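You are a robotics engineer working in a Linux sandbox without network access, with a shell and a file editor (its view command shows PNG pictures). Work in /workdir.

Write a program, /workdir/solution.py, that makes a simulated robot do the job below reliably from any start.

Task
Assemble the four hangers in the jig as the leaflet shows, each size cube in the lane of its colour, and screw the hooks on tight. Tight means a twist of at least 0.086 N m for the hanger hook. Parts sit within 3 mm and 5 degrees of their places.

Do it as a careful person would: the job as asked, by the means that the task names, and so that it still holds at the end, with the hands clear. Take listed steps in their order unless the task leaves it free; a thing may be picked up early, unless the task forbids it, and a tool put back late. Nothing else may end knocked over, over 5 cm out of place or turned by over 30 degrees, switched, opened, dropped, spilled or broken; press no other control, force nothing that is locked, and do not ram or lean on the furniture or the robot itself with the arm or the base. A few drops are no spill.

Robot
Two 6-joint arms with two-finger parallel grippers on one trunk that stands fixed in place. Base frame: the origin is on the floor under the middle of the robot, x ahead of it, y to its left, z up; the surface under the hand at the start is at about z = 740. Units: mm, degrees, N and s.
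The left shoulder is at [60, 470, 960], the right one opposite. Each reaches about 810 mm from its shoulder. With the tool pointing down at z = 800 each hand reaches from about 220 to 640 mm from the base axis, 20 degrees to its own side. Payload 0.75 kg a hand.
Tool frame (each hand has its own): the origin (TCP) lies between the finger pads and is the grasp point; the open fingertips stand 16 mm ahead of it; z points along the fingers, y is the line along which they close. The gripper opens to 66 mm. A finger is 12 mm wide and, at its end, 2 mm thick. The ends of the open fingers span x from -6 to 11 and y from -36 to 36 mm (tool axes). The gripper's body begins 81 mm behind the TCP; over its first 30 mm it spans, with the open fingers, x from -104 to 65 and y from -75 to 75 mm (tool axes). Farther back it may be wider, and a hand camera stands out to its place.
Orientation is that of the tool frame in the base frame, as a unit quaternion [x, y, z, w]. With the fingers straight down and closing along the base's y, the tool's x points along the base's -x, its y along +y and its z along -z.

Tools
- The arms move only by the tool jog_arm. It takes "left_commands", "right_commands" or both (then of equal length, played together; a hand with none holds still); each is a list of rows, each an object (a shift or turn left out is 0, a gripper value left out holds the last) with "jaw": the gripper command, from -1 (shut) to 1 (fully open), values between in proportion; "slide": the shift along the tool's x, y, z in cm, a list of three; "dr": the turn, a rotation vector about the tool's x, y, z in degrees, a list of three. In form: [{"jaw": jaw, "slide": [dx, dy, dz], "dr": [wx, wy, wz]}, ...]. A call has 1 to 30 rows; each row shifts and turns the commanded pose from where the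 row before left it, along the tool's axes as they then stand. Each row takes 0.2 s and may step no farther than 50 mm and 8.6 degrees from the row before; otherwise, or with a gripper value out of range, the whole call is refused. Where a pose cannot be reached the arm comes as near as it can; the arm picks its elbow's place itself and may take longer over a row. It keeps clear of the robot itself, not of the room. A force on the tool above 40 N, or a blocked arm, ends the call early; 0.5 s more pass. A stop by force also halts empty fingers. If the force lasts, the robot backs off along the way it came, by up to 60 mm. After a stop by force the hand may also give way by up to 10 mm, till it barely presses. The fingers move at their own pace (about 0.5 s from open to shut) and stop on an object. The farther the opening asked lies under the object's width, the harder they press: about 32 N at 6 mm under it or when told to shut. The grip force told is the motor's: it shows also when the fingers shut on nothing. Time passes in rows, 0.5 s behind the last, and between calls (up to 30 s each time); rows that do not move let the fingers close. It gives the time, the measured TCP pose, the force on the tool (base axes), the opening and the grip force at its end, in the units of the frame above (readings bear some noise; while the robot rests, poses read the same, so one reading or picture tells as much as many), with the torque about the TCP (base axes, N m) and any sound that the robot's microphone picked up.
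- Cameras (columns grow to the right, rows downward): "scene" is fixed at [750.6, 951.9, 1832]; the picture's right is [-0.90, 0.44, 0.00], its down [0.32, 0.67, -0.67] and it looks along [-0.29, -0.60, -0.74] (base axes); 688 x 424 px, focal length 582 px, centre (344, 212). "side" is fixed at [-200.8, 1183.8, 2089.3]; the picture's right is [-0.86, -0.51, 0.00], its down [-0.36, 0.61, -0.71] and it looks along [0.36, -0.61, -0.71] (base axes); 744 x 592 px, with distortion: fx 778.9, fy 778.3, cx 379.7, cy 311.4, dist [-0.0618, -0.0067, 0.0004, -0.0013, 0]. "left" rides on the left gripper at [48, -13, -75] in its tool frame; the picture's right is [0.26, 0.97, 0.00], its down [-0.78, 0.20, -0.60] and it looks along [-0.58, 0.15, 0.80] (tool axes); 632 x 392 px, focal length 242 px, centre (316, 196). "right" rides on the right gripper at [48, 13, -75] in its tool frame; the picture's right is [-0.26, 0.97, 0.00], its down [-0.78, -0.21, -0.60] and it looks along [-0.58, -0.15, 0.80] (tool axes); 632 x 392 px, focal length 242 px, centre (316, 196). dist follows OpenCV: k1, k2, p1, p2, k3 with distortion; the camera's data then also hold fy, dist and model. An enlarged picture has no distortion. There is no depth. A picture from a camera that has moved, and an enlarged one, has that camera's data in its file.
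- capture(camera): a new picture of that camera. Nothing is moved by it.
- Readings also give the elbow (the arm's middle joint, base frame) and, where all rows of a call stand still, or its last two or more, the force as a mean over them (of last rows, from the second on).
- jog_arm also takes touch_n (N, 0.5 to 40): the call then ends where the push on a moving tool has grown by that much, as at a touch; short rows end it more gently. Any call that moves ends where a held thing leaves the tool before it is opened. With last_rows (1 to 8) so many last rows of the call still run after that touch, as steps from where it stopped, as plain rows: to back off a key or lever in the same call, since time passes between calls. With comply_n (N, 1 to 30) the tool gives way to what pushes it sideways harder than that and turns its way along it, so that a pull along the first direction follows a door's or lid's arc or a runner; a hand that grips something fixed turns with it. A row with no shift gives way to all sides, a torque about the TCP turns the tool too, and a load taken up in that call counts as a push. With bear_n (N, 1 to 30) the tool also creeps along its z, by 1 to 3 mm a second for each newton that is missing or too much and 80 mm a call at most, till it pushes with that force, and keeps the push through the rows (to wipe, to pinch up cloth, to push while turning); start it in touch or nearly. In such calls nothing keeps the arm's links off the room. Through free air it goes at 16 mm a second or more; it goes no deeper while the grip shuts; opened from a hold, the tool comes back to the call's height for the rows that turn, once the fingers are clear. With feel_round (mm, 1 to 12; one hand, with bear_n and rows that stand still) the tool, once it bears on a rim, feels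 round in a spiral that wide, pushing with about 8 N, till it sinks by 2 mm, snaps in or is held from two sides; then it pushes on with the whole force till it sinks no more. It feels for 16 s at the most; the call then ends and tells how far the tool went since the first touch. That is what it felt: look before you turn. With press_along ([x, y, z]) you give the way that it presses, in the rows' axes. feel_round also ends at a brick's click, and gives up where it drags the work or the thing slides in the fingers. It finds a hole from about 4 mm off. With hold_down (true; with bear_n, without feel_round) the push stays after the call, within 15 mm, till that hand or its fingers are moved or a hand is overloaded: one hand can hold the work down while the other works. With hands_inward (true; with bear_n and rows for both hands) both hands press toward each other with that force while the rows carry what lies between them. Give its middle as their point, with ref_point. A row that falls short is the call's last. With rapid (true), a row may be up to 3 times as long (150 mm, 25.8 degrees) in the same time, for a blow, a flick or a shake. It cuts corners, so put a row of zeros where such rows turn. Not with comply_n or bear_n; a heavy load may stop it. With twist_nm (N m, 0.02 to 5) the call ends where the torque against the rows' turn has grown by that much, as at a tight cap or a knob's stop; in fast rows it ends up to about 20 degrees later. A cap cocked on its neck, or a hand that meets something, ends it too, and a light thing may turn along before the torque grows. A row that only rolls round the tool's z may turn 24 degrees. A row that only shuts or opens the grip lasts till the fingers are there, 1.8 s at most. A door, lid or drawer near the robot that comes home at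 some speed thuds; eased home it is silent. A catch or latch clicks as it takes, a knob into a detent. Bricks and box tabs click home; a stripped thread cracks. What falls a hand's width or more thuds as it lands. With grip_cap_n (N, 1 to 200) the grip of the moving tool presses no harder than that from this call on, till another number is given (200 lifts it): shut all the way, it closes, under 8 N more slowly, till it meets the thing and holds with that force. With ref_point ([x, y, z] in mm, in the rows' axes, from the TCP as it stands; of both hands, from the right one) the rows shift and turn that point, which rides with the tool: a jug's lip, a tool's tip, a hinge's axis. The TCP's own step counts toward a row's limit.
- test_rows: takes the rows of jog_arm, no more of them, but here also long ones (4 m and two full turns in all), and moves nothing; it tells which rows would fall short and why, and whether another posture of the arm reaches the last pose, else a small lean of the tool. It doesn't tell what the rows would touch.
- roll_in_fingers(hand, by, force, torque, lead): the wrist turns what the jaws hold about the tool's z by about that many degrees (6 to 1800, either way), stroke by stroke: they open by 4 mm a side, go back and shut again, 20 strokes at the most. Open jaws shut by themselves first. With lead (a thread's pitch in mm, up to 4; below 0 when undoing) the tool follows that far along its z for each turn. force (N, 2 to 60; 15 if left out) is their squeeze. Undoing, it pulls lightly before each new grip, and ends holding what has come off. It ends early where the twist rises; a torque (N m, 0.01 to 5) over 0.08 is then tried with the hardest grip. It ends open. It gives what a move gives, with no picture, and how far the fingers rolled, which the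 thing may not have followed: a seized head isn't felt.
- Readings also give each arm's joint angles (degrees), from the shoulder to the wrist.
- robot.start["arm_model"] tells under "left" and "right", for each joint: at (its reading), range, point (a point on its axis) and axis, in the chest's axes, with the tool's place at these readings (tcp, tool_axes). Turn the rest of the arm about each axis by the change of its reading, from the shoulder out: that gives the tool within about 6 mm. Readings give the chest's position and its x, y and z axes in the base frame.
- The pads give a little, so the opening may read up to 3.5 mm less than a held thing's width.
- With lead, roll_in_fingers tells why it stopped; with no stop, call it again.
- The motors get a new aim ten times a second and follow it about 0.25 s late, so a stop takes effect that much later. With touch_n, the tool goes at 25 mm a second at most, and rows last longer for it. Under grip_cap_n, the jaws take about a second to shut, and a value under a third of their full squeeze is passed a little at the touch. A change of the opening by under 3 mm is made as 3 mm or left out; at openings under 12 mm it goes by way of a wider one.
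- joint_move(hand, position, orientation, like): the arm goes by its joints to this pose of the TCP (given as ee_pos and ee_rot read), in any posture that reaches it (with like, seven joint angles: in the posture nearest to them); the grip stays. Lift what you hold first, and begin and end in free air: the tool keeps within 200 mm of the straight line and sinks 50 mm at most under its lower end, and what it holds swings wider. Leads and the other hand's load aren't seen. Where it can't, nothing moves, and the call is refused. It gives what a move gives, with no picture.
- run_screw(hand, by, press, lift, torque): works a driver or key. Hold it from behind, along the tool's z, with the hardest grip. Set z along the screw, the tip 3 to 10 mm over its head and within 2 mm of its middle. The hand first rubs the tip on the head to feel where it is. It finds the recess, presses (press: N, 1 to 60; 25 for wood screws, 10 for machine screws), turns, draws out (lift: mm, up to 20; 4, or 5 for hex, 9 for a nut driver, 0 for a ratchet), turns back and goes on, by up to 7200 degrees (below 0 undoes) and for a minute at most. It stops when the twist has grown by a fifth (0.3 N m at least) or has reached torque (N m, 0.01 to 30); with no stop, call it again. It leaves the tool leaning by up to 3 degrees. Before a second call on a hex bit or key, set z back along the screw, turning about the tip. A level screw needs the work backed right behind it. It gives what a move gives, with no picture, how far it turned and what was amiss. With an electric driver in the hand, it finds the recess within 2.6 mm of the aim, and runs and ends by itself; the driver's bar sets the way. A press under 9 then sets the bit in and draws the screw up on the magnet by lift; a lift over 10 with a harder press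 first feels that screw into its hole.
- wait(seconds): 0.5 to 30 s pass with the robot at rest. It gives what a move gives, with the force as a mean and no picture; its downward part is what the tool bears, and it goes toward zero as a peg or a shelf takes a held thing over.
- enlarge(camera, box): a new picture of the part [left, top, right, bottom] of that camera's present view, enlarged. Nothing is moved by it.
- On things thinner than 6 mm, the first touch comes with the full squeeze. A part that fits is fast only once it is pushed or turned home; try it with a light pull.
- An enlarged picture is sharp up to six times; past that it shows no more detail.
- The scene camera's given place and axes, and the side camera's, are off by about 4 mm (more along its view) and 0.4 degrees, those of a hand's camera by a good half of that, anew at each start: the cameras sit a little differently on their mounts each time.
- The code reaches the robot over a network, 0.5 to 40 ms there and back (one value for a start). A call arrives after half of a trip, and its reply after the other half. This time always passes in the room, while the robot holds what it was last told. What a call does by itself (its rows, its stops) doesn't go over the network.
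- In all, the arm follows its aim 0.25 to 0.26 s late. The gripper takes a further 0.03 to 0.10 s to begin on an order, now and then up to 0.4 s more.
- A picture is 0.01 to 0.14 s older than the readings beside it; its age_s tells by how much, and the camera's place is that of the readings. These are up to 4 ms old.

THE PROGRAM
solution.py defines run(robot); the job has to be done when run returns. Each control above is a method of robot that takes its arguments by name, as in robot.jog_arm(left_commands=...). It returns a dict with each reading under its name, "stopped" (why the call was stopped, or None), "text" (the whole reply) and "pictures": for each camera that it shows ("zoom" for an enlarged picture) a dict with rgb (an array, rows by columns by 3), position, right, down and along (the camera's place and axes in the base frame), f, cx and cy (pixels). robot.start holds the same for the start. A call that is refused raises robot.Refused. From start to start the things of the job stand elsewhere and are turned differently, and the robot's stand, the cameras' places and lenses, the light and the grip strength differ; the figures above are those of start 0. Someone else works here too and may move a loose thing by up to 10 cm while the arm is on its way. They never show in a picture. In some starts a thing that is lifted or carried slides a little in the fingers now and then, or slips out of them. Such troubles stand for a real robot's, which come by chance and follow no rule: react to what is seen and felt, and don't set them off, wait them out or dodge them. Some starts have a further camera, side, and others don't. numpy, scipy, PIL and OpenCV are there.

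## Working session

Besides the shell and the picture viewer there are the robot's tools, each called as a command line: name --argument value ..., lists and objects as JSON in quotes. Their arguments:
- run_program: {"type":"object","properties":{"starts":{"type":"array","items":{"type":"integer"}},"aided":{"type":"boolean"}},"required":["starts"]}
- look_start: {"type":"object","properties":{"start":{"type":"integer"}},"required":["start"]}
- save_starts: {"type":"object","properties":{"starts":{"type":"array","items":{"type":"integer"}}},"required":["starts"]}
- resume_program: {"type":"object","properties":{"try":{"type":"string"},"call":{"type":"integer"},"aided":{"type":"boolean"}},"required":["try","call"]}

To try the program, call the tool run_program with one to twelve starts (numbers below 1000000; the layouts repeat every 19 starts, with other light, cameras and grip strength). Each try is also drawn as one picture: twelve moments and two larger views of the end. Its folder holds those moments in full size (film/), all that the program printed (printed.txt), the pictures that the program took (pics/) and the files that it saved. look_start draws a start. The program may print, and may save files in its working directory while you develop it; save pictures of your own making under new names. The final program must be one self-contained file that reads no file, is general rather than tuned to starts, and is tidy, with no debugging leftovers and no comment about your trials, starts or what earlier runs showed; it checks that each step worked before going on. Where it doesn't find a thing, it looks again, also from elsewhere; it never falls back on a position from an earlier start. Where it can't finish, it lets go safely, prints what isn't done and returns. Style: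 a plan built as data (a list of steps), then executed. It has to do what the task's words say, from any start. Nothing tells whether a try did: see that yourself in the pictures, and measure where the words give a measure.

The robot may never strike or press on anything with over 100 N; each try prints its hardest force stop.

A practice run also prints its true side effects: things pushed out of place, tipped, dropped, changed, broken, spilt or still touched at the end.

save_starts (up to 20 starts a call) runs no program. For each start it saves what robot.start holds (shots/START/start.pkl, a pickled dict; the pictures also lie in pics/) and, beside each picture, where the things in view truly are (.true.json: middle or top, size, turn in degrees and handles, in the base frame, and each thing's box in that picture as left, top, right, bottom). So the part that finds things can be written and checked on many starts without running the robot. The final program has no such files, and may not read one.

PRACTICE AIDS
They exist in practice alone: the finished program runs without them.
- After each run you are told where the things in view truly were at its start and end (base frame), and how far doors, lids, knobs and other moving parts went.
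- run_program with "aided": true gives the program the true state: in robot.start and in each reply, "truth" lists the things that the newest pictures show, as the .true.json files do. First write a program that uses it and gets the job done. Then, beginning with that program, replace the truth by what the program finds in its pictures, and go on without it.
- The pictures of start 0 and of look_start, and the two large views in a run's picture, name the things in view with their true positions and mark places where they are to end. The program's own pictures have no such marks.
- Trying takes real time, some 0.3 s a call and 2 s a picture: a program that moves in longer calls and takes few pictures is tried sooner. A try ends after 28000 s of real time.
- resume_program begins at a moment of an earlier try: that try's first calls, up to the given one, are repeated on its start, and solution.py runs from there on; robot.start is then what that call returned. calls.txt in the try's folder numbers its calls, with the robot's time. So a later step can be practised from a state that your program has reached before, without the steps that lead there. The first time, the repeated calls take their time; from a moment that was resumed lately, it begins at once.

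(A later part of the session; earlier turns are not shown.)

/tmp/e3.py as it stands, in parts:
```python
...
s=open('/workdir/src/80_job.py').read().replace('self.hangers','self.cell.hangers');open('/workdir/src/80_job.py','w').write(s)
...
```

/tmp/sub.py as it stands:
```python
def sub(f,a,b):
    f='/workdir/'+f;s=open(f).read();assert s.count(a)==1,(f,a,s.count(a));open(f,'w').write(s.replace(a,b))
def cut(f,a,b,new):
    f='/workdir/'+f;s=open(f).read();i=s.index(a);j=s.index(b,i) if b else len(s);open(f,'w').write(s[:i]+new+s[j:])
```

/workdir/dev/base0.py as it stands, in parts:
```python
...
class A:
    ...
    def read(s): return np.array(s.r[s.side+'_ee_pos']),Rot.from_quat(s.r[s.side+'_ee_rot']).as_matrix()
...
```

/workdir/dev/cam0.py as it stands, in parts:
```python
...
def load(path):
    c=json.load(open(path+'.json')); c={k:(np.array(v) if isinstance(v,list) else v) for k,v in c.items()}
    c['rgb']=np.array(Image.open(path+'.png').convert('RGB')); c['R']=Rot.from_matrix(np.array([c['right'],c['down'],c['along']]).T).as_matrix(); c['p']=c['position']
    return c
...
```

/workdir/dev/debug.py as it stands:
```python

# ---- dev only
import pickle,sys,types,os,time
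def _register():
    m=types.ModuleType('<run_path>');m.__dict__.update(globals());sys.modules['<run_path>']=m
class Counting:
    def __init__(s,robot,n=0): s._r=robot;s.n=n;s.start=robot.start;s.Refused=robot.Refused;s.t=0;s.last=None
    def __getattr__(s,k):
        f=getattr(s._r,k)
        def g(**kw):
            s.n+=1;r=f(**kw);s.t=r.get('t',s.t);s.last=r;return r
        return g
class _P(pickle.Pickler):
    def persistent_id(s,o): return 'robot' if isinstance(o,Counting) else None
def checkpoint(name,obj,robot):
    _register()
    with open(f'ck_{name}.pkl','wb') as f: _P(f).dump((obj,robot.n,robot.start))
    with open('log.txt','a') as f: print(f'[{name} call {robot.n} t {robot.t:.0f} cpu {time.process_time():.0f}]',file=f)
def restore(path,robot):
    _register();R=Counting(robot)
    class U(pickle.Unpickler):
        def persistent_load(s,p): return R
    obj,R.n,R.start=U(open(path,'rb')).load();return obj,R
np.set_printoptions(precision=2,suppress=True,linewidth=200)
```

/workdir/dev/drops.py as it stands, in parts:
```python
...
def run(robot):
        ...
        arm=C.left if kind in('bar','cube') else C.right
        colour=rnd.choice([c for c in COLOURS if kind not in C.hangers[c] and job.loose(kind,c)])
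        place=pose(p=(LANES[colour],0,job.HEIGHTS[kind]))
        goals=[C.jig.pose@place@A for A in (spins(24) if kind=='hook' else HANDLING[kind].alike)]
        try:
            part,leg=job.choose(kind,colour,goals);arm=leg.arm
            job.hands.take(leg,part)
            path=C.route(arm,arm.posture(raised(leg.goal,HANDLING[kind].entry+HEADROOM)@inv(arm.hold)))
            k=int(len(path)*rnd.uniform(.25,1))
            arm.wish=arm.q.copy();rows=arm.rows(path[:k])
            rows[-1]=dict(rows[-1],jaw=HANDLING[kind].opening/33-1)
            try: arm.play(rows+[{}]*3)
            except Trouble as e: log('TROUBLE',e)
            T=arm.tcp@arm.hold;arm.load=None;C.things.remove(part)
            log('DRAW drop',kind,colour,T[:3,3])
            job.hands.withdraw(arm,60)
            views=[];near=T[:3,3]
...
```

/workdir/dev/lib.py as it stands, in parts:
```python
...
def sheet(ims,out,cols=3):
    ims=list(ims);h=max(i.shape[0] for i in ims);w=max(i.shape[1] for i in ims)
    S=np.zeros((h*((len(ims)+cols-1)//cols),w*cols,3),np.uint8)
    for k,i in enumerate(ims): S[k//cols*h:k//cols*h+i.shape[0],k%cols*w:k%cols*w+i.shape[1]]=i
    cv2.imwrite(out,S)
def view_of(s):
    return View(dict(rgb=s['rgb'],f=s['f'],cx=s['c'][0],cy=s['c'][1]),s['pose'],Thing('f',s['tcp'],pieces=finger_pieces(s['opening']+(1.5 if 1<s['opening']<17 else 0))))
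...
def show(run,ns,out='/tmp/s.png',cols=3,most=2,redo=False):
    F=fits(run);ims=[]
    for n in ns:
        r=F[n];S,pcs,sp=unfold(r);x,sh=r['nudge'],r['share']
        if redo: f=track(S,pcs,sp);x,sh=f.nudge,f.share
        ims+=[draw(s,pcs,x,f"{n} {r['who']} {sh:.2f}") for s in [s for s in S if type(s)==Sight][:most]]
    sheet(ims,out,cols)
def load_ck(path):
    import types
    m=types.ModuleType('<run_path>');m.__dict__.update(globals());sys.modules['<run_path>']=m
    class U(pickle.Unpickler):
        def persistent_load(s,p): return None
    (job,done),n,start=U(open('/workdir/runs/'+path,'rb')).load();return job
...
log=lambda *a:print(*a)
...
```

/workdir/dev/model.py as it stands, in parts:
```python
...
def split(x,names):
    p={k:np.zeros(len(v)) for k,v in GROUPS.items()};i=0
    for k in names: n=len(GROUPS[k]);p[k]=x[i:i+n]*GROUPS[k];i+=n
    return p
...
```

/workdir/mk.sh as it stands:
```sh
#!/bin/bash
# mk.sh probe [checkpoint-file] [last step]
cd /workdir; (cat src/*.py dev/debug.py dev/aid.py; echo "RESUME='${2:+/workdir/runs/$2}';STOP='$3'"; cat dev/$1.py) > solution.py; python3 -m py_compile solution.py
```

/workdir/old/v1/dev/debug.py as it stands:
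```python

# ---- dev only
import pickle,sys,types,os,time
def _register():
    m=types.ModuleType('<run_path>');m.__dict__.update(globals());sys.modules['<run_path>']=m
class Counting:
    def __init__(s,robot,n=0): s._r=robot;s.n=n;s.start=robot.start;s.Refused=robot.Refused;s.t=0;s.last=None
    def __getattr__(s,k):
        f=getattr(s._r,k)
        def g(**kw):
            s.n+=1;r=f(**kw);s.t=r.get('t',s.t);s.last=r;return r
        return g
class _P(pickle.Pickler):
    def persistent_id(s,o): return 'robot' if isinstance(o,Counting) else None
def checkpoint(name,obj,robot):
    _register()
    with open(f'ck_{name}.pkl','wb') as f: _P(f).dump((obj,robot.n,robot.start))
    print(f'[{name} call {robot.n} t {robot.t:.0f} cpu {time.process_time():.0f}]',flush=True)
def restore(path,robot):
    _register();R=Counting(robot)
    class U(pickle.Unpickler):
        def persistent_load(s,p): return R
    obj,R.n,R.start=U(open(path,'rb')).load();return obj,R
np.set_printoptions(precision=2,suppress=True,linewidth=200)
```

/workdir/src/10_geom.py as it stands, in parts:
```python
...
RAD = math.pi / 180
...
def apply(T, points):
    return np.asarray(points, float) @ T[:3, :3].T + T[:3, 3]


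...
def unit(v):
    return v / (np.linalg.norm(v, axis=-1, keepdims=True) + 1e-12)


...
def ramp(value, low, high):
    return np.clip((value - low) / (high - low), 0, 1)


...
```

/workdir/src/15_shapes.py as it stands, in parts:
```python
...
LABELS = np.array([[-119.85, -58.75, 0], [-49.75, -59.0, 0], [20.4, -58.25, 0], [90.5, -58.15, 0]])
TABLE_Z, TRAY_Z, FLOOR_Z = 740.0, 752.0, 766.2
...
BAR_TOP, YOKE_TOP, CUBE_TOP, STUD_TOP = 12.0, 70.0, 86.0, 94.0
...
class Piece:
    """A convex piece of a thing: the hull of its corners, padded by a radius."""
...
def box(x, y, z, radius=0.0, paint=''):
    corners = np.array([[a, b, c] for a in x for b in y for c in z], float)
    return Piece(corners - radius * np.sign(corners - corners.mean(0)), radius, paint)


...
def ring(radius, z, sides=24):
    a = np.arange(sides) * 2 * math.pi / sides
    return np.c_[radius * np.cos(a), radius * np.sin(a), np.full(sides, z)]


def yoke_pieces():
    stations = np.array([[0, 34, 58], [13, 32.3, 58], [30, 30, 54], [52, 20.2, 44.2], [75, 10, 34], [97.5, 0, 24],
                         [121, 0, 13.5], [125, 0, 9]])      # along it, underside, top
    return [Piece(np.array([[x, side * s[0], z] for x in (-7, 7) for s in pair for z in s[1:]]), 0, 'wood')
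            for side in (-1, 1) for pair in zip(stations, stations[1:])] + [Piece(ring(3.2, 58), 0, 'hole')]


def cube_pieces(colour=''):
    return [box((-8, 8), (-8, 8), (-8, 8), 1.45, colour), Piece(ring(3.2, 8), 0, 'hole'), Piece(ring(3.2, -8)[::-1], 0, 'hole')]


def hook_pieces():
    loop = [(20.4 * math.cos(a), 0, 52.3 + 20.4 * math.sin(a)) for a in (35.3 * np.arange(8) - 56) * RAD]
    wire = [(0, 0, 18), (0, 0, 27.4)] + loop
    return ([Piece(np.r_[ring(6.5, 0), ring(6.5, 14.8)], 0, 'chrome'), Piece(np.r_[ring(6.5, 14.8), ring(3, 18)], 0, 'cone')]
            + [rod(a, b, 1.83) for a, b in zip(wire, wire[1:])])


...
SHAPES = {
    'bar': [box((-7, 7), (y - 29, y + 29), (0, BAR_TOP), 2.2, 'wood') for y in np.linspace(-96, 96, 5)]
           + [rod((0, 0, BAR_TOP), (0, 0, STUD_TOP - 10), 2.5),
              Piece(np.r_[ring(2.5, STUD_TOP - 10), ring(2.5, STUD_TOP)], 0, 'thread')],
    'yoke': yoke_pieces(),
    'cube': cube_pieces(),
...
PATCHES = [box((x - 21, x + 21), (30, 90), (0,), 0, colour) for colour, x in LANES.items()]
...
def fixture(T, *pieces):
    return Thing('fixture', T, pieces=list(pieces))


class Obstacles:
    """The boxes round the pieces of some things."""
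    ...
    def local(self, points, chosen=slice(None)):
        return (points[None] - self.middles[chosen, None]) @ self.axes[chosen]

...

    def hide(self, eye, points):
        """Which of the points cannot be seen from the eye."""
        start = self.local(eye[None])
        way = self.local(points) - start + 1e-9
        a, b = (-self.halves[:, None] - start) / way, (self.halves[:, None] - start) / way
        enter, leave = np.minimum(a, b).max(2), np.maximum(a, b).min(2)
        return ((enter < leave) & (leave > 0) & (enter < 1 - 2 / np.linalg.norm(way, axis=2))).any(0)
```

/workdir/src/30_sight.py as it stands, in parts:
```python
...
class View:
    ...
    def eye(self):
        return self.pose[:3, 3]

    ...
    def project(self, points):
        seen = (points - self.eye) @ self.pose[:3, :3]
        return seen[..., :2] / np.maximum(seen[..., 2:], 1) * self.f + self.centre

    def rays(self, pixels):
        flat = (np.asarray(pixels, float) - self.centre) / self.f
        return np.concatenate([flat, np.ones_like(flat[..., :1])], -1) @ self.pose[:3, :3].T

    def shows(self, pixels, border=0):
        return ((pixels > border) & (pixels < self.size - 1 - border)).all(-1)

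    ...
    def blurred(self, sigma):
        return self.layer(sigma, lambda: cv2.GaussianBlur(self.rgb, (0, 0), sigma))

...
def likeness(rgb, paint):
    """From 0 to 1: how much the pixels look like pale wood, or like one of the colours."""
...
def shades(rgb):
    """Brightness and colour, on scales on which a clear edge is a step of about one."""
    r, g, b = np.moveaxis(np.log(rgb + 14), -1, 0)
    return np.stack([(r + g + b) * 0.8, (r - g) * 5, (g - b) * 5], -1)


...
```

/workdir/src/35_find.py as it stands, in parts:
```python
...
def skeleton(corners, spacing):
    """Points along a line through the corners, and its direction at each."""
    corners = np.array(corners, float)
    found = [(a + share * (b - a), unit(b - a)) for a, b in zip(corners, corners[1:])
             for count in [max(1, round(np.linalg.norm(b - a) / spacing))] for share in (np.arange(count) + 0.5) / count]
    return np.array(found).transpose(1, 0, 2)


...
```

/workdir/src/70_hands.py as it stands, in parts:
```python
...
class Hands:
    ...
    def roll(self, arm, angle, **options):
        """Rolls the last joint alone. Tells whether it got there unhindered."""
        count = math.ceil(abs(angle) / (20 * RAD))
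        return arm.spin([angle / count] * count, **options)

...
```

View /tmp/s.png

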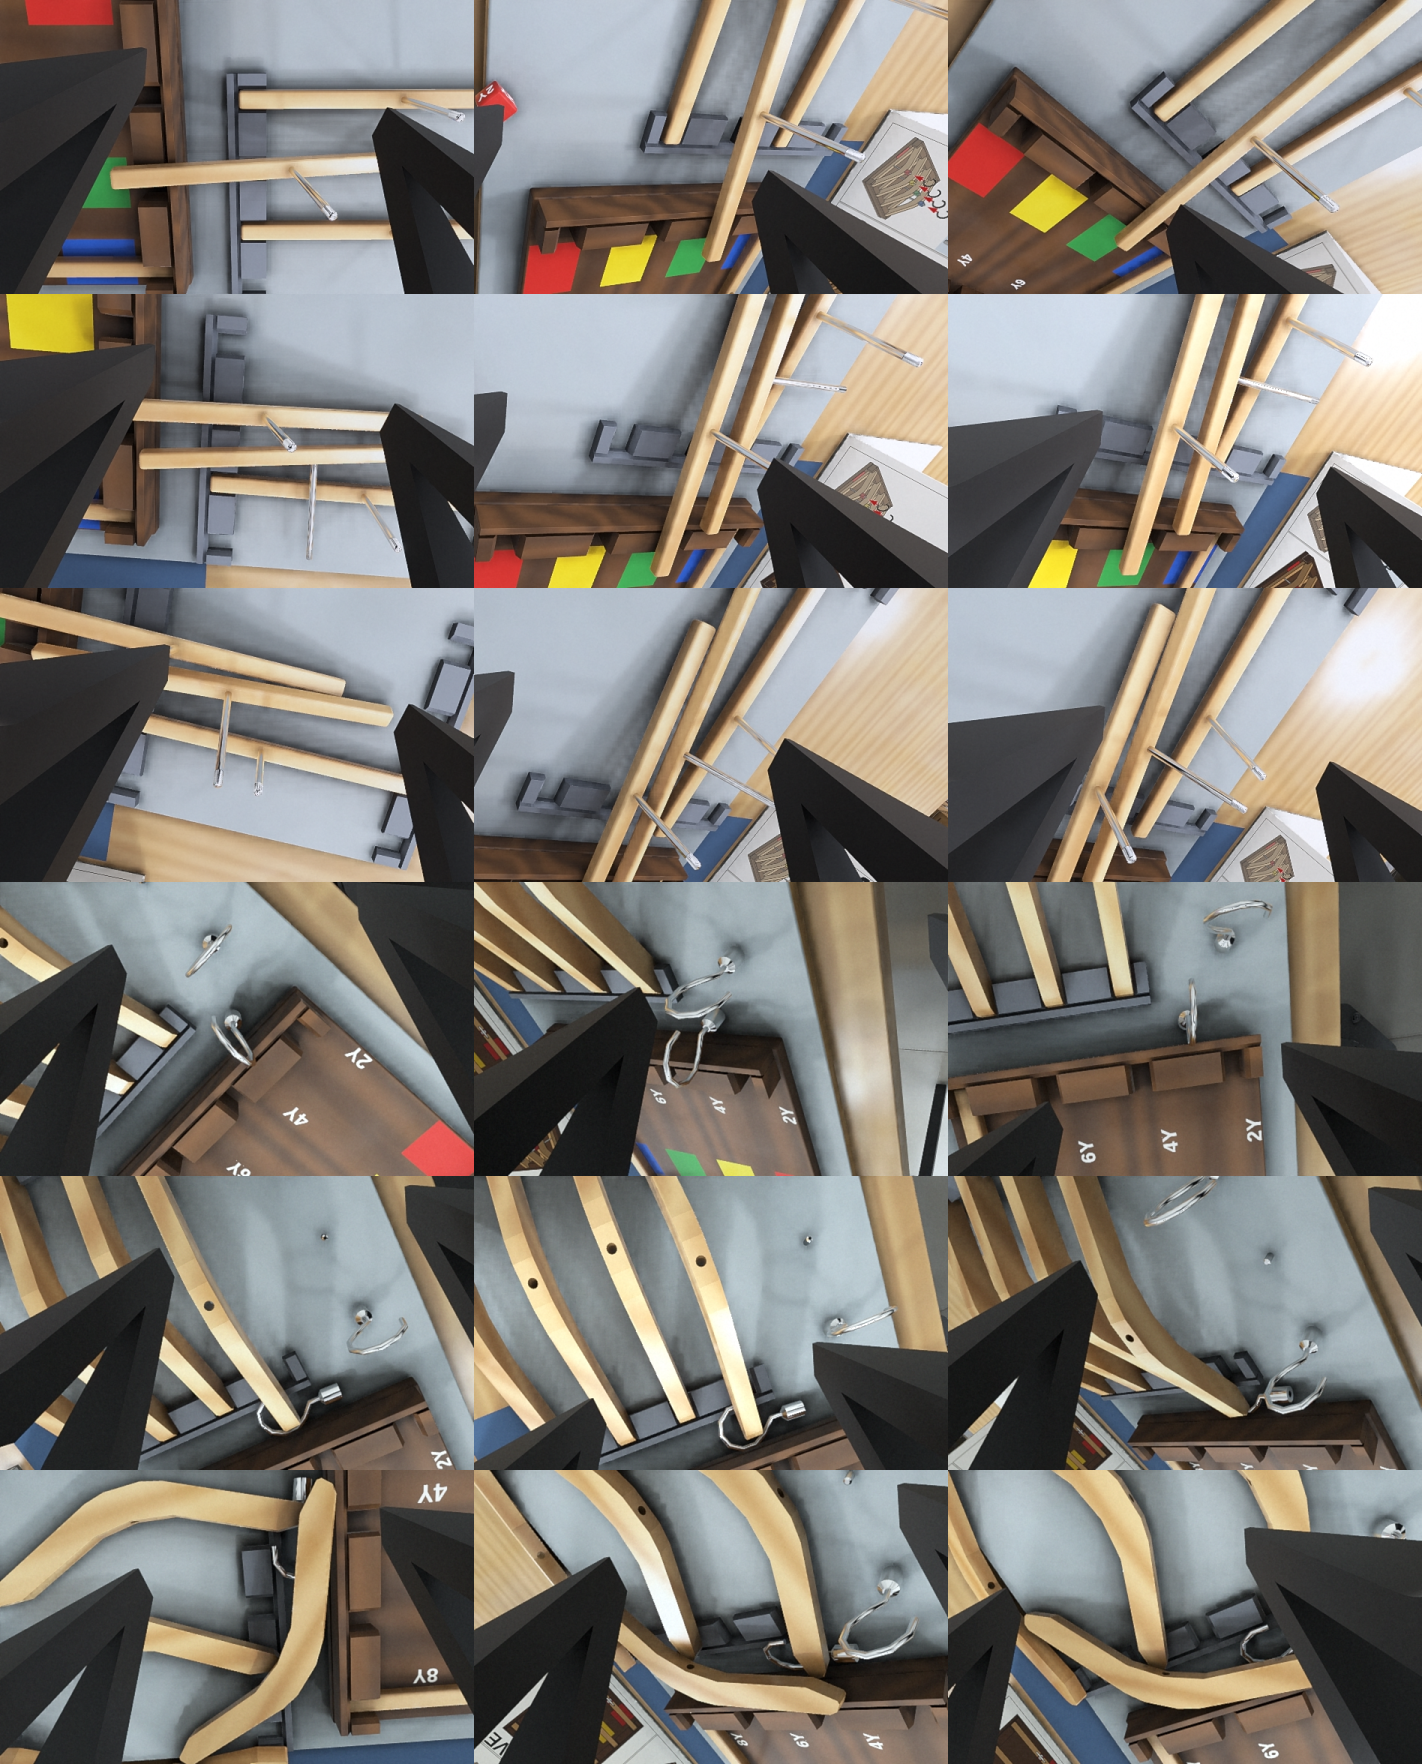

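```bash
cd /workdir && grep -A14 "drop hook" runs/037_start11/log.txt | cut -c1-150; cat > /tmp/a.py <<'E'
exec(open('/workdir/dev/lib.py').read())
show('037_start11',[25,26],most=2,cols=2,out='/tmp/s.png')
E
python3 /tmp/a.py
```

```text
  316  223 f24 DRAW drop hook red [ 395.71 -165.54  887.12]
  319  225 f24    tour 47 0.72 [ 325.71 -235.54 1042.  ]
  322  228 f24    tour 47 0.54 [ 197.89 -348.32  986.61]
  326  231 f24    tour 47 0.63 [ 415.71 -145.54 1056.2 ]
  331  234 f24    tour 47 0.64 [ 277.34 -130.98 1027.81]
  335  237 f24    tour 47 0.65 [ 217.71 -277.42  986.61]
[hook240 call 240 t 337 cpu 16]
  347  245 f25    measure hook [ 0.35  1.12 -0.37] [-0.07 -0.03 -1.16] 0.71 368
  350  248 f26    measure hook [-0.16 -0.24 -0.33] [ 0.18 -0.02  0.97] 0.7 424
  362  256 f26 TROUBLE the jaws shut to 0 mm, not on the hook
  370  260 f27    measure yoke [-0.03 -0.68 -0.56] [-0.02 -0.2  -0.15] 0.77 448
  372  263 f28    measure yoke [ 0.02  0.19 -0.72] [-0.01  0.06  0.08] 0.78 461
  376  268 f32    hold yoke [ 0.32  0.39 -0.31] [0.21 0.09 0.01] 0.7 0.7 496 13.0 
  379  269 f32 DRAW drop yoke red [ 448.01 -263.09  813.99]
  383  271 f32    tour 35 0.64 [ 378.01 -333.09 1042.  ]
```

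View /tmp/s.png

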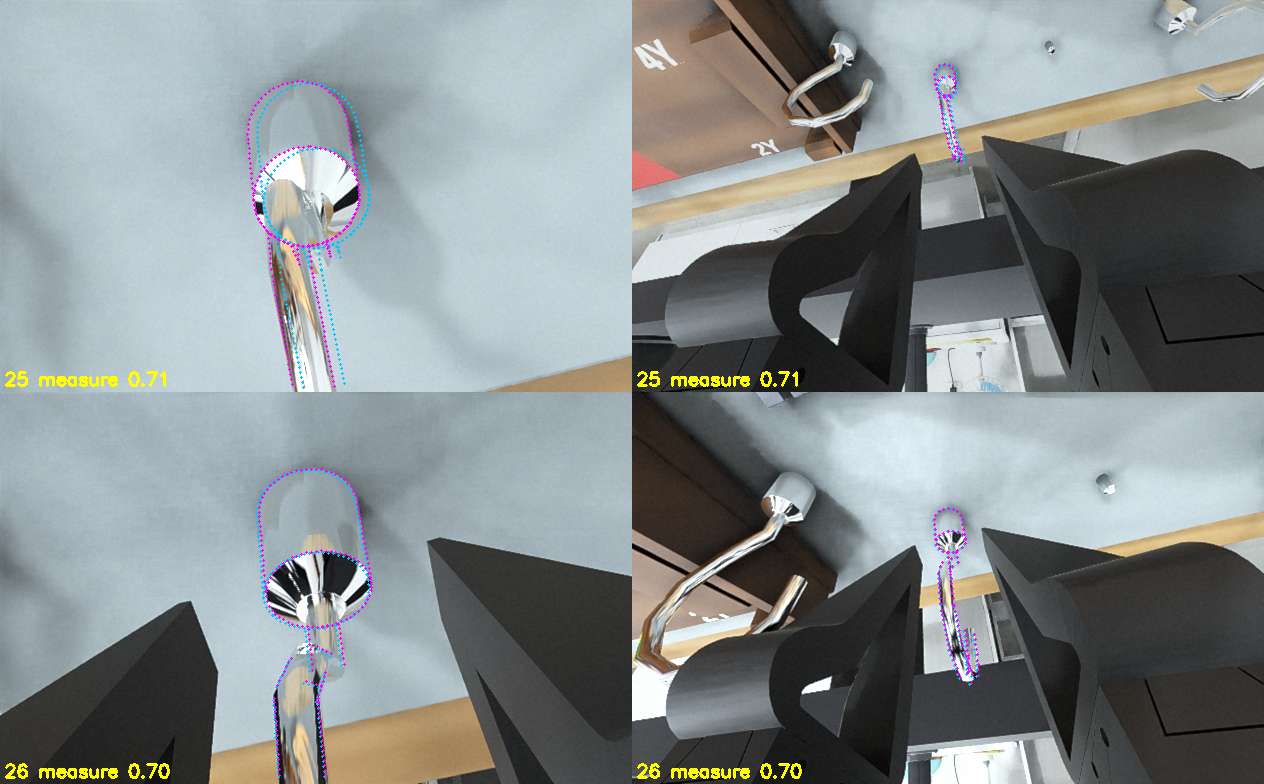

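```bash
cd /workdir && sed -i 's/rnd.uniform(.25,1)/rnd.uniform(.45,1)/' dev/drops.py && ./mk.sh drops 036_start14/ck_yoke_blue.pkl cube,hook,cube,hook,cube,hook,cube,hook
```

```text
(no output)
```

resume_program --try "036_start14" --call 429 --aided true

```text
start 14: the program ran to its end; ended at 890 s after 245 calls; force stops 0; side effects: none; picture: runs/038_start14/film.png
truly, at the start (base frame, mm): hanger jig middle [426.0, -94.0, 771.0], turned 90.0 degrees; hanger bar middle [385.0, 183.0, 799.0], turned -90.0 degrees; hanger yoke middle [385.0, -423.0, 781.0], turned -90.0 degrees; red size cube middle [264.0, 369.0, 748.0], turned -176.0 degrees; hanger bar middle [440.0, 183.0, 799.0], turned -90.0 degrees; hanger yoke middle [440.0, -423.0, 781.0], turned -90.0 degrees; yellow size cube middle [338.0, 335.0, 748.0], turned -160.0 degrees; hanger bar middle [495.0, 183.0, 799.0], turned -90.0 degrees; hanger yoke middle [495.0, -423.0, 781.0], turned -90.0 degrees; green size cube middle [236.0, 162.0, 748.0], turned 30.0 degrees; hanger bar middle [550.0, 183.0, 799.0], turned -90.0 degrees; hanger yoke middle [550.0, -423.0, 781.0], turned -90.0 degrees; blue size cube middle [604.0, 254.0, 748.0], turned -112.0 degrees; hanger hook middle [305.0, -325.0, 789.0], turned 0.0 degrees; hanger hook middle [305.0, -393.0, 789.0], turned 0.0 degrees; hanger hook middle [305.0, -461.0, 789.0], turned 0.0 degrees
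truly, at the end (base frame, mm): hanger jig middle [426.0, -94.0, 771.0], turned 90.0 degrees; hanger bar middle [391.0, -95.0, 813.0], turned -90.0 degrees; hanger yoke middle [531.0, -94.0, 807.0], turned 90.0 degrees; red size cube middle [304.0, 276.0, 760.0], turned -149.0 degrees; hanger bar middle [531.0, -93.0, 813.0], turned -90.0 degrees; hanger yoke middle [461.0, -94.0, 807.0], turned -90.0 degrees; yellow size cube middle [493.0, 116.0, 760.0], turned -80.0 degrees; hanger bar middle [321.0, -95.0, 813.0], turned -90.0 degrees; hanger yoke middle [391.0, -95.0, 807.0], turned 90.0 degrees; green size cube middle [149.0, 83.0, 54.0], turned 57.0 degrees; hanger bar middle [461.0, -94.0, 813.0], turned -90.0 degrees; hanger yoke middle [321.0, -95.0, 807.0], turned -90.0 degrees; blue size cube middle [342.0, -78.0, 774.0], turned -177.0 degrees; hanger hook middle [348.0, -188.0, 791.0], turned 168.0 degrees; hanger hook middle [341.0, -111.0, 790.0], turned 68.0 degrees; hanger hook middle [333.0, -130.0, 783.0], turned -81.0 degrees
  567  440 f6 DRAW drop cube blue [335.71 -85.41 884.68]
  608  472 f12 DRAW drop hook blue [ 341.38 -150.6   866.39]
  658  502 f18 DRAW drop cube green [263.55 116.33 784.81]
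  703  534 f24 DRAW drop hook blue [ 341.67 -130.95  872.72]
  742  564 f30 DRAW drop cube red [311.57 250.65 803.46]
  784  595 f36 DRAW drop hook green [ 432.01 -356.57  836.33]
  824  624 f42 DRAW drop cube yellow [494.43   7.97 873.78]
  871  657 f48 DRAW drop hook blue [325.59 -91.5  875.09]
```

```bash
cd /workdir && cat > /tmp/a.py <<'E'
exec(open('/workdir/dev/lib.py').read())
ims=[]
for f in sorted(glob.glob('runs/038_start14/drop_*.pkl'),key=lambda f:int(f[-7:-4])):
    d=pickle.load(open(f,'rb'));print(f,len(d['views']))
    if d['kind']=='hook' or d['colour'] in('blue',):
        for vz in d['views'][:4]: ims.append(vz[1]['rgb'][...,::-1])
sheet([cv2.resize(i,None,fx=.7,fy=.7,interpolation=cv2.INTER_AREA) for i in ims],'/tmp/s.png',4)
E
python3 /tmp/a.py
```

```text
runs/038_start14/drop_cube457.pkl 5
runs/038_start14/drop_hook489.pkl 5
runs/038_start14/drop_cube519.pkl 5
runs/038_start14/drop_hook551.pkl 5
runs/038_start14/drop_cube581.pkl 5
runs/038_start14/drop_hook612.pkl 5
runs/038_start14/drop_cube642.pkl 5
runs/038_start14/drop_hook674.pkl 5
```

View /tmp/s.png

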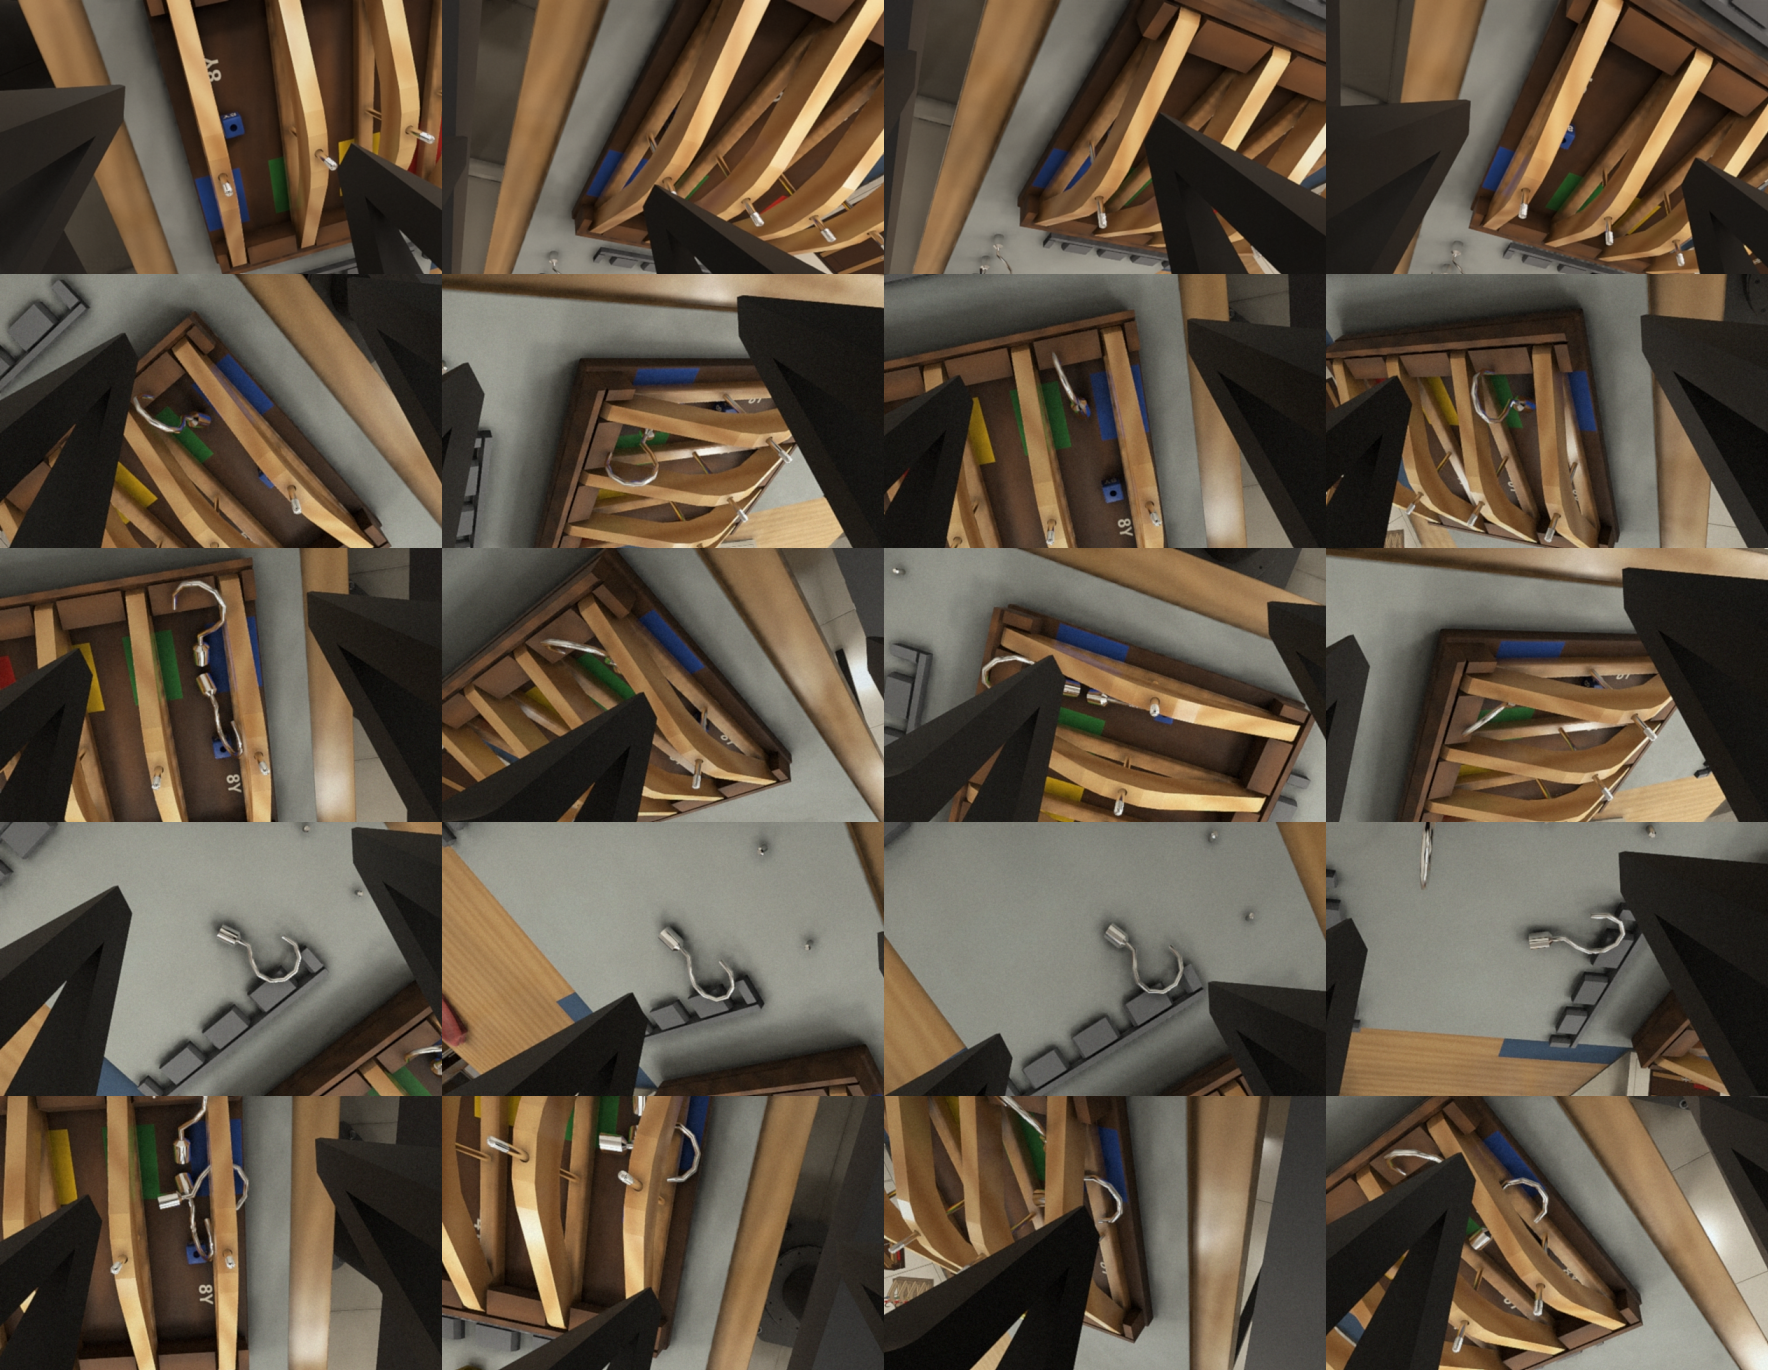

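```bash
cd /workdir && cat src/40_calib.py | head -24; grep -B3 -A16 "cube yellow: " runs/036_start12/log.txt | head -30 | cut -c1-150
```

```text
# ---------------------------------------------------------------- calibration

ERROR_SPREAD = np.r_[np.full(6, 3 * RAD), 2, 2, 10, np.full(3, 2.5), np.full(3, 0.25 * RAD)]


@dataclass
class Sighting:
    """Where the jig stood before a hand's camera at some joint readings."""
    arm: Arm
    q: np.ndarray
    jig: np.ndarray
    whitening: np.ndarray

    def misfit(self, errors, jig):
        miss = inv(self.arm.tool(self.q, errors) @ nudged(self.arm.mount, errors[9:]) @ self.jig) @ jig
        return self.whitening @ np.r_[miss[:3, 3], rotvec(miss[:3, :3])]


def sighting(arm, view, jig, fit):
    floor = np.diag(np.r_[np.full(3, 0.3), np.full(3, 0.04 * RAD)] ** 2)
    whitening = np.linalg.cholesky(np.linalg.inv(np.linalg.inv(fit.weight) + floor)).T
    return Sighting(arm, arm.q.copy(), inv(view.pose) @ jig, whitening)
  599  447 f234 cube green: left from [644.92 305.2  748.04] to [451.62  29.91 844.2 ] tilt 15 15 cost 1.55
  601  448 f234 TROUBLE cube_green no clear way for the left arm
[cube_green_t3 call 449 t 601 cpu 57]
  601  449 f234 cube yellow: left from [234.71 321.97 748.02] to [418.32 273.02 760.  ] tilt 20 20 cost 3.49
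  614  452 f235    measure cube [ 0.16  0.47 -0.95] [0.36 0.03 0.34] 0.84 136
  617  454 f236    measure cube [-0.38 -0.1   0.59] [-0.1  -0.01  0.05] 0.74 140
  622  461 f240    hold cube [-6.39  1.59 -0.4 ] [-0.03 -1.92 -0.4 ] 0.61 0.66 106 15.5 SLID
  622  461 f240 TROUBLE cube_yellow the cube has slid in the fingers
[cube_yellow_t0 call 462 t 622 cpu 63]
  622  463 f245    hold cube [-6.94  1.64 -1.24] [-0.22  0.94 -0.11] 0.61 0.66 114 15.5 SLID
  625  465 f245    down 6.0 [-1.57  0.6   5.13] [-1.4 -0.6  0.4]
  626  466 f245    down -3 [-1.26  0.89 -4.21] [-1.7  0.2  0.6]
  627  467 f245    down -8.2 [ 0.42  0.26 -6.87] [ 0.3  1.1 10.9]
  628  468 f245    down -10.9 [ 0.56  0.23 -7.45] [-2.1  4.8 26.6]
  632  471 f245 cube yellow: left from [234.49 322.34 748.02] to [418.32 273.02 760.  ] tilt 20 20 cost 3.49
  640  474 f246    measure cube [-0.68 -1.71 -0.83] [0.26 0.02 0.46] 0.86 137
  642  476 f247    measure cube [-0.02 -0.21  0.58] [-0.11 -0.02 -0.01] 0.74 140
  646  480 f251    hold cube [-6.52  1.62 -0.44] [ 0.05 -1.69 -0.37] 0.62 0.65 106 15.5 SLID
  646  480 f251 TROUBLE cube_yellow the cube has slid in the fingers
[cube_yellow_t1 call 481 t 646 cpu 70]
  646  482 f256    hold cube [-7.1   1.66 -0.52] [ 0.08 -1.46 -0.19] 0.62 0.65 116 15.5 SLID
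  650  486 f256    down 5.9 [0.24 0.7  6.27] [-0.3  1.   1.6]
  651  487 f256    down -3 [ 0.2   0.43 -2.64] [0.9 0.3 1.1]
  652  488 f256    down -6.6 [-0.49  0.7  -7.  ] [0.3 0.5 0.9]
  653  489 f256    down -11.0 [-0.43  0.42 -7.73] [-4.1  5.  23.8]
  657  492 f256 cube yellow: left from [233.78 320.41 748.04] to [418.32 273.02 760.  ] tilt 20 20 cost 3.49
  665  495 f257    measure cube [-0.58 -1.27 -0.65] [0.23 0.02 0.16] 0.85 137
  667  497 f258    measure cube [-0.01 -0.14  0.27] [-0.13 -0.08 -0.19] 0.73 140
  671  501 f262    hold cube [-0.87  0.25  0.27] [ 0.09 -1.31 -0.1 ] 0.63 0.61 139 15.5 
  674  503 f266    hold cube [-0.95  0.26  0.23] [ 0.05 -1.34 -0.11] 0.62 0.61 140 15.2 
```

```bash
cd /workdir && cat > /tmp/a.py <<'E'
exec(open('/workdir/dev/lib.py').read())
show('036_start12',[237,238,239,259],most=1,cols=2,out='/tmp/s.png')
E
python3 /tmp/a.py; sed -n 24,60p src/40_calib.py | grep -A16 "def viewpoints"
```

```text
def viewpoints(arm, target, headings, slants, rolls, distances):
    """The postures from which the arm's camera sees the target, in the part of its picture that the fingers leave free.

    Angles are in degrees: headings count from the shoulder's bearing, slants from straight down."""
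    for heading, slant, roll, distance in product(headings, slants, rolls, distances):
        R = rot_z(arm.bearing(target) + heading * RAD) @ rot_y(math.pi - slant * RAD) @ rot_z((roll + 90) * RAD)
        q = arm.joints(pose(R @ rot_x(-14 * RAD), target - distance * R[:, 2]) @ inv(arm.lens))
        if q is not None:
            yield q
```

View /tmp/s.png

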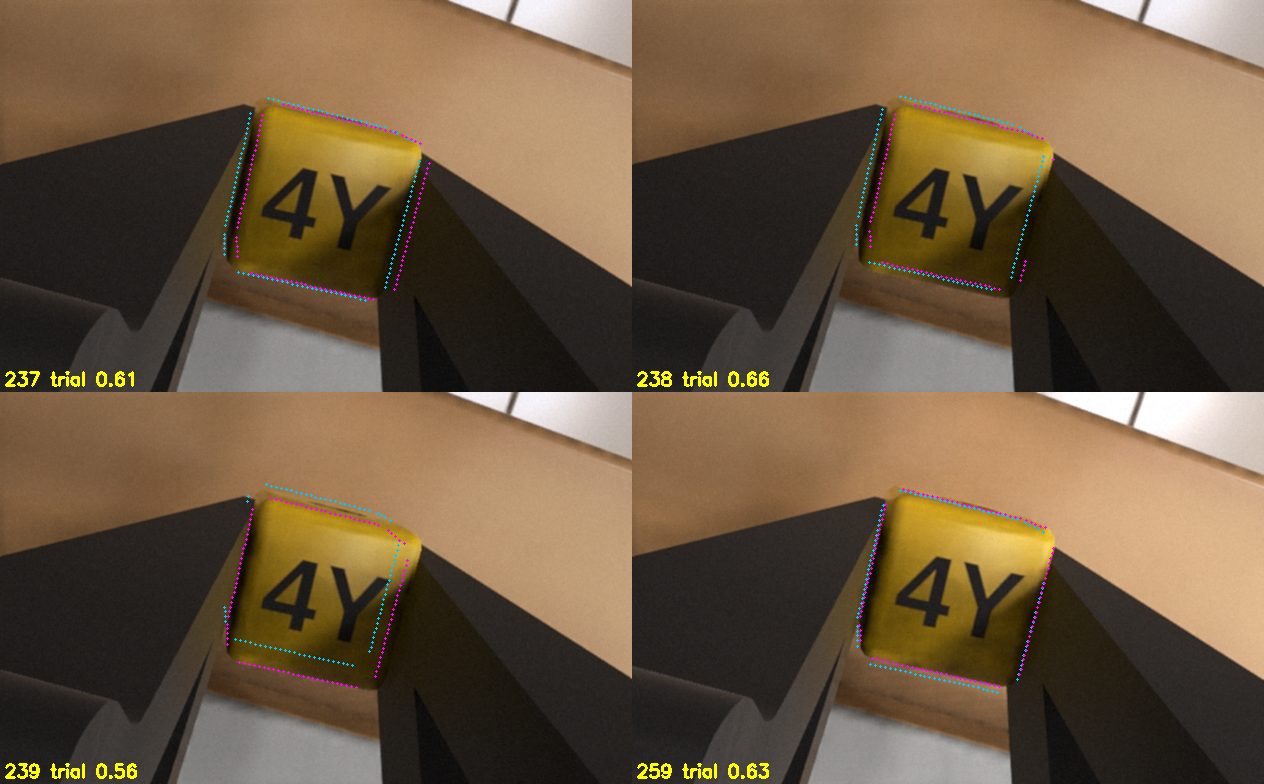

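```bash
cd /workdir && cat > src/36_strays.py <<'E'


# ---------------------------------------------------------------- finding parts that lie anyhow

def cores(kind, colour):
    """Points well inside a part, by their paint."""
    if kind == 'cube':
        return {colour: np.array([(0, 0, 0), *product((-5.5, 5.5), repeat=3)])}
    if kind == 'hook':
        return {'chrome': skeleton([(0, 0, 0)] + HOOK_WIRE, 5)[0]}
    if kind == 'bar':
        return {'wood': np.array(list(product((-4, 4), np.linspace(-121, 121, 12), (3, 9)))),
                'chrome': skeleton([(0, 0, 18), (0, 0, STUD_TOP)], 6)[0]}
    return {'wood': np.array([(x, y, np.interp(abs(y), YOKE[:, 0], YOKE[:, edge]) + inward) for x in (-4, 4)
                              for y in np.linspace(-120, 120, 17) for edge, inward in ((1, 3.5), (2, -3.5))])}


def drawn(view, things):
    """The depth and the paint of what is known to stand in each pixel."""
    depths, paints = np.full(view.size[::-1], math.inf), np.full(view.size[::-1], 'beyond')
    for thing, piece in [(thing, piece) for thing in [view.fingers, *things] for piece in thing.pieces if piece.paint != 'hole']:
        corners = apply(thing.pose, piece.corners)
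        if view.depth(corners).max() < 5:
            continue
        hull, mask = cv2.convexHull(np.round(view.project(corners)).astype(np.int32)), np.zeros(depths.shape, np.uint8)
        width = 2 * (piece.radius + 1.2 * bool(piece.paint)) * view.f / max(view.depth(corners).mean(), 60)
        rows, columns = np.nonzero(cv2.polylines(cv2.fillConvexPoly(mask, hull, 1), [hull], True, 1, 1 + int(width)))
        depth = Obstacles([fixture(thing.pose, piece)]).passage(view.eye, view.eye + view.rays(np.c_[columns, rows]))[0][0]
        depth = np.clip(depth, view.depth(corners).min() - piece.radius, view.depth(corners).max()) - bool(piece.paint)
        front = depth < depths[rows, columns]
        depths[rows[front], columns[front]], paints[rows[front], columns[front]] = depth[front], piece.paint
    return depths, paints


def streaks(view, width):
    """From 0 to 1: how much each pixel stands out as part of something narrower than the width (pixels)."""
    grey, disc = shades(view.blurred(0.6))[..., 0], cv2.getStructuringElement(cv2.MORPH_ELLIPSE, (int(width) | 1,) * 2)
    return ramp(cv2.GaussianBlur(cv2.morphologyEx(grey, cv2.MORPH_CLOSE, disc) - cv2.morphologyEx(grey, cv2.MORPH_OPEN, disc),
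                                 (0, 0), width / 8), 0.2, 0.7)


def hints(view, paint, paints, scale):
    """From -1 to 1: how much each pixel speaks for an unknown thing of that paint. The scale is in pixels a millimetre."""
    if paint == 'chrome':
        return np.minimum(1.5 * streaks(view, 7 * scale) - 0.5, np.where(np.isin(paints, ('chrome', 'thread', 'cone', 'label')), 0, 1))
    alike = np.isin(paints, (paint, 'yellow', 'beyond') if paint == 'wood' else paint)
    faint = 0.5 * streaks(view, 24 * scale) * (paints != 'wood')
    return np.minimum(2 * likeness(view.blurred(0.8), paint) - 1, np.where(alike, faint, 1))


class Traces:
    """What the views say of each point in a block of space: above zero for an unknown thing of a paint, below zero against."""

    def __init__(self, sights, paint, low, high, spacing):
        self.low, self.spacing = low, spacing
        self.points = np.stack(np.meshgrid(*[np.arange(a, b, spacing, np.float32) for a, b in zip(low, high)], indexing='ij'), -1)
        self.values = np.zeros(self.points.shape[:3], np.float32)
        for view, (depths, paints) in sights:
            found = hints(view, paint, paints, view.f / np.linalg.norm((low + high) / 2 - view.eye))
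            for points, values in zip(self.points, self.values):
                pixels = view.project(points)
                columns, rows = np.moveaxis(np.clip(pixels + 0.5, 0, view.size - 1).astype(int), -1, 0)
                values += found[rows, columns] * (view.shows(pixels) & (view.depth(points) < depths[rows, columns] + 3))
        self.values = np.clip(self.values, -2, 3.5)

    def at(self, points):
        index = np.clip(np.round((points - self.low) / self.spacing).astype(int), 0, np.array(self.values.shape) - 1)
        return self.values[index[..., 0], index[..., 1], index[..., 2]]

    def seeds(self, count, random):
        weights = np.maximum(self.values.ravel() - 0.3, 0).astype(float) ** 4 + 1e-9
        return self.points.reshape(-1, 3)[random.choice(len(weights), count, p=weights / weights.sum())]


def frames_along(directions, random):
    """Rotations that take z to the directions, each with a chance roll."""
    z = unit(directions)
    x = unit(np.cross(z, random.normal(size=z.shape)))
    return np.stack([x, np.cross(z, x), z], -1)


def stray_poses(views, things, kind, colour, low, high):
    """Poses between low and high at which the views may show a part that is not among the things, the likeliest first."""
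    sights, marks = [(view, drawn(view, things)) for view in views], cores(kind, colour)
    spacing, random = max(np.prod(high - low) / 1.5e6, 1.5 ** 3) ** (1 / 3), np.random.default_rng(0)
    traces = {paint: Traces(sights, paint, low, high, spacing) for paint in marks}

    def scores(R, p):
        return sum(traces[paint].at(points @ R.swapaxes(-1, -2) + p[..., None, :]).sum(-1)
                   for paint, points in marks.items()) / sum(map(len, marks.values()))

    paint, points = next(iter(marks.items()))
    (a, b), (u, v) = traces[paint].seeds(600000, random).reshape(2, -1, 3), random.choice(points, (2, 300000))
    span = np.linalg.norm(v - u, axis=1)
    fitting = np.flatnonzero((abs(np.linalg.norm(b - a, axis=1) - span) < 4) & (span > 0.3 * span.max()))[:30000]
    a, b, u, v = a[fitting], b[fitting], u[fitting], v[fitting]
    R = frames_along(b - a, random) @ frames_along(v - u, random).swapaxes(1, 2)
    p, middle, extent = a - np.einsum('nij,nj->ni', R, u), points.mean(0), np.ptp(np.concatenate(list(marks.values())), axis=0)
    levers = np.maximum(np.roll(extent, 1), np.roll(extent, 2)) / 2
    for count, step in zip((400, 300, 200, 150, 100, 80, 60, 60, 60, 60), 5 * 0.82 ** np.arange(10)):
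        best = np.argsort(-scores(R, p))[:count]
        jolts = random.normal(size=(len(best), 40, 6)) * step * np.linspace(0, 1.5, 40)[:, None]
        turned = R[best, None] @ Rotation.from_rotvec((jolts[..., 3:] / levers).reshape(-1, 3)).as_matrix().reshape(-1, 40, 3, 3)
        moved = (p[best] + R[best] @ middle)[:, None] + jolts[..., :3] - turned @ middle
        kept = np.arange(len(best)), scores(turned, moved).argmax(1)
        R, p = turned[kept], moved[kept]
    given = []
    for score, T in sorted(zip(scores(R, p), map(pose, R, p)), key=lambda pair: -pair[0]):
        places = apply(T, np.concatenate(list(marks.values())))
        if score > 0.4 and all(np.linalg.norm(places[:, None] - old, axis=2).min(1).max() > 7 for old in given):
            given.append(places)
            log('     guess', round(score, 2), T[:3, 3], T[:3, 2])
            yield T
E
cat > /tmp/e.py <<'E'
exec(open('/tmp/sub.py').read())
f='src/15_shapes.py'
cut(f,"def yoke_pieces():","def cube_pieces",'''YOKE = np.array([[0, 34, 58], [13, 32.3, 58], [30, 30, 54], [52, 20.2, 44.2], [75, 10, 34], [97.5, 0, 24],
                 [121, 0, 13.5], [125, 0, 9]])      # along it, underside, top
HOOK_WIRE = [(0, 0, 18), (0, 0, 27.4)] + [(20.4 * math.cos(a), 0, 52.3 + 20.4 * math.sin(a))
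                                          for a in (35.3 * np.arange(8) - 56) * RAD]


def yoke_pieces():
    return [Piece(np.array([[x, side * s[0], z] for x in (-7, 7) for s in pair for z in s[1:]]), 0, 'wood')
            for side in (-1, 1) for pair in zip(YOKE, YOKE[1:])] + [Piece(ring(3.2, 58), 0, 'hole')]


''')
cut(f,"    loop = [(20.4","    return ([Piece(np.r_[ring(6.5, 0)","")
sub(f,"zip(wire, wire[1:])","zip(HOOK_WIRE, HOOK_WIRE[1:])")
cut(f,"    def hide(self, eye, points):",None,'''    def passage(self, eye, points):
        """Where the lines from the eye to the points enter and leave each box, as shares of their lengths."""
        start = self.local(eye[None])
        way = self.local(points) - start + 1e-9
        a, b = (-self.halves[:, None] - start) / way, (self.halves[:, None] - start) / way
        return np.minimum(a, b).max(2), np.maximum(a, b).min(2)

    def hide(self, eye, points):
        """Which of the points cannot be seen from the eye."""
        enter, leave = self.passage(eye, points)
        return ((enter < leave) & (leave > 0) & (enter < 1 - 2 / np.linalg.norm(points - eye, axis=1))).any(0)
''')
E
python3 /tmp/e.py; cat > /tmp/fd.py <<'E'
exec(open('/workdir/dev/lib.py').read())
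def known(job):
    C=job.cell
    tray=[box((-212,103),(y,y+63),(TABLE_Z,TRAY_Z)) for y in np.arange(-744,138,63)]
    labels=[box((x-7,x+7),(y-11,y+11),(0,),0,'label') for x,y,_ in LABELS]
    return [t for t in C.things if t.kind not in('fixture','bench')]+[fixture(C.bench.pose,*tray,*SHAPES['bench'][4:8]),fixture(C.jig.pose,*PATCHES,*labels)]
def case(f):
    d=pickle.load(open(f,'rb'));job=load_ck(f.split('runs/')[1].replace('drop_','ck_'))
    return d,job,[view_of(v[0]) for v in d['views']],[view_of(v[1]) for v in d['views']]
files=sorted(glob.glob('/workdir/runs/03[78]*/drop_*.pkl'),key=lambda f:(f[:20],int(f[-7:-4])))
E
cat > /tmp/a.py <<'E'
exec(open('/tmp/fd.py').read())
ims=[]
for k,paint in ((0,'wood'),(5,'wood'),(7,'chrome'),(3,'chrome')):
    d,job,W,Z=case(files[k]);t=time.time()
    v=(W if paint=='wood' else Z)[0];dep,pa=drawn(v,known(job));print(time.time()-t)
    h=hints(v,paint,pa,v.f/290)
    ims+=[v.rgb[...,::-1].astype(np.uint8),cv2.applyColorMap(np.clip((np.minimum(dep,1e3)-150)*1.3,0,255).astype(np.uint8),2),cv2.cvtColor((127+127*h).astype(np.uint8),cv2.COLOR_GRAY2BGR)]
sheet([cv2.resize(i,None,fx=.85,fy=.85,interpolation=cv2.INTER_AREA) for i in ims],'/tmp/s.png',3)
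E
python3 /tmp/a.py
```

```text
0.36476850509643555
0.28946757316589355
0.37206482887268066
0.24474406242370605
```

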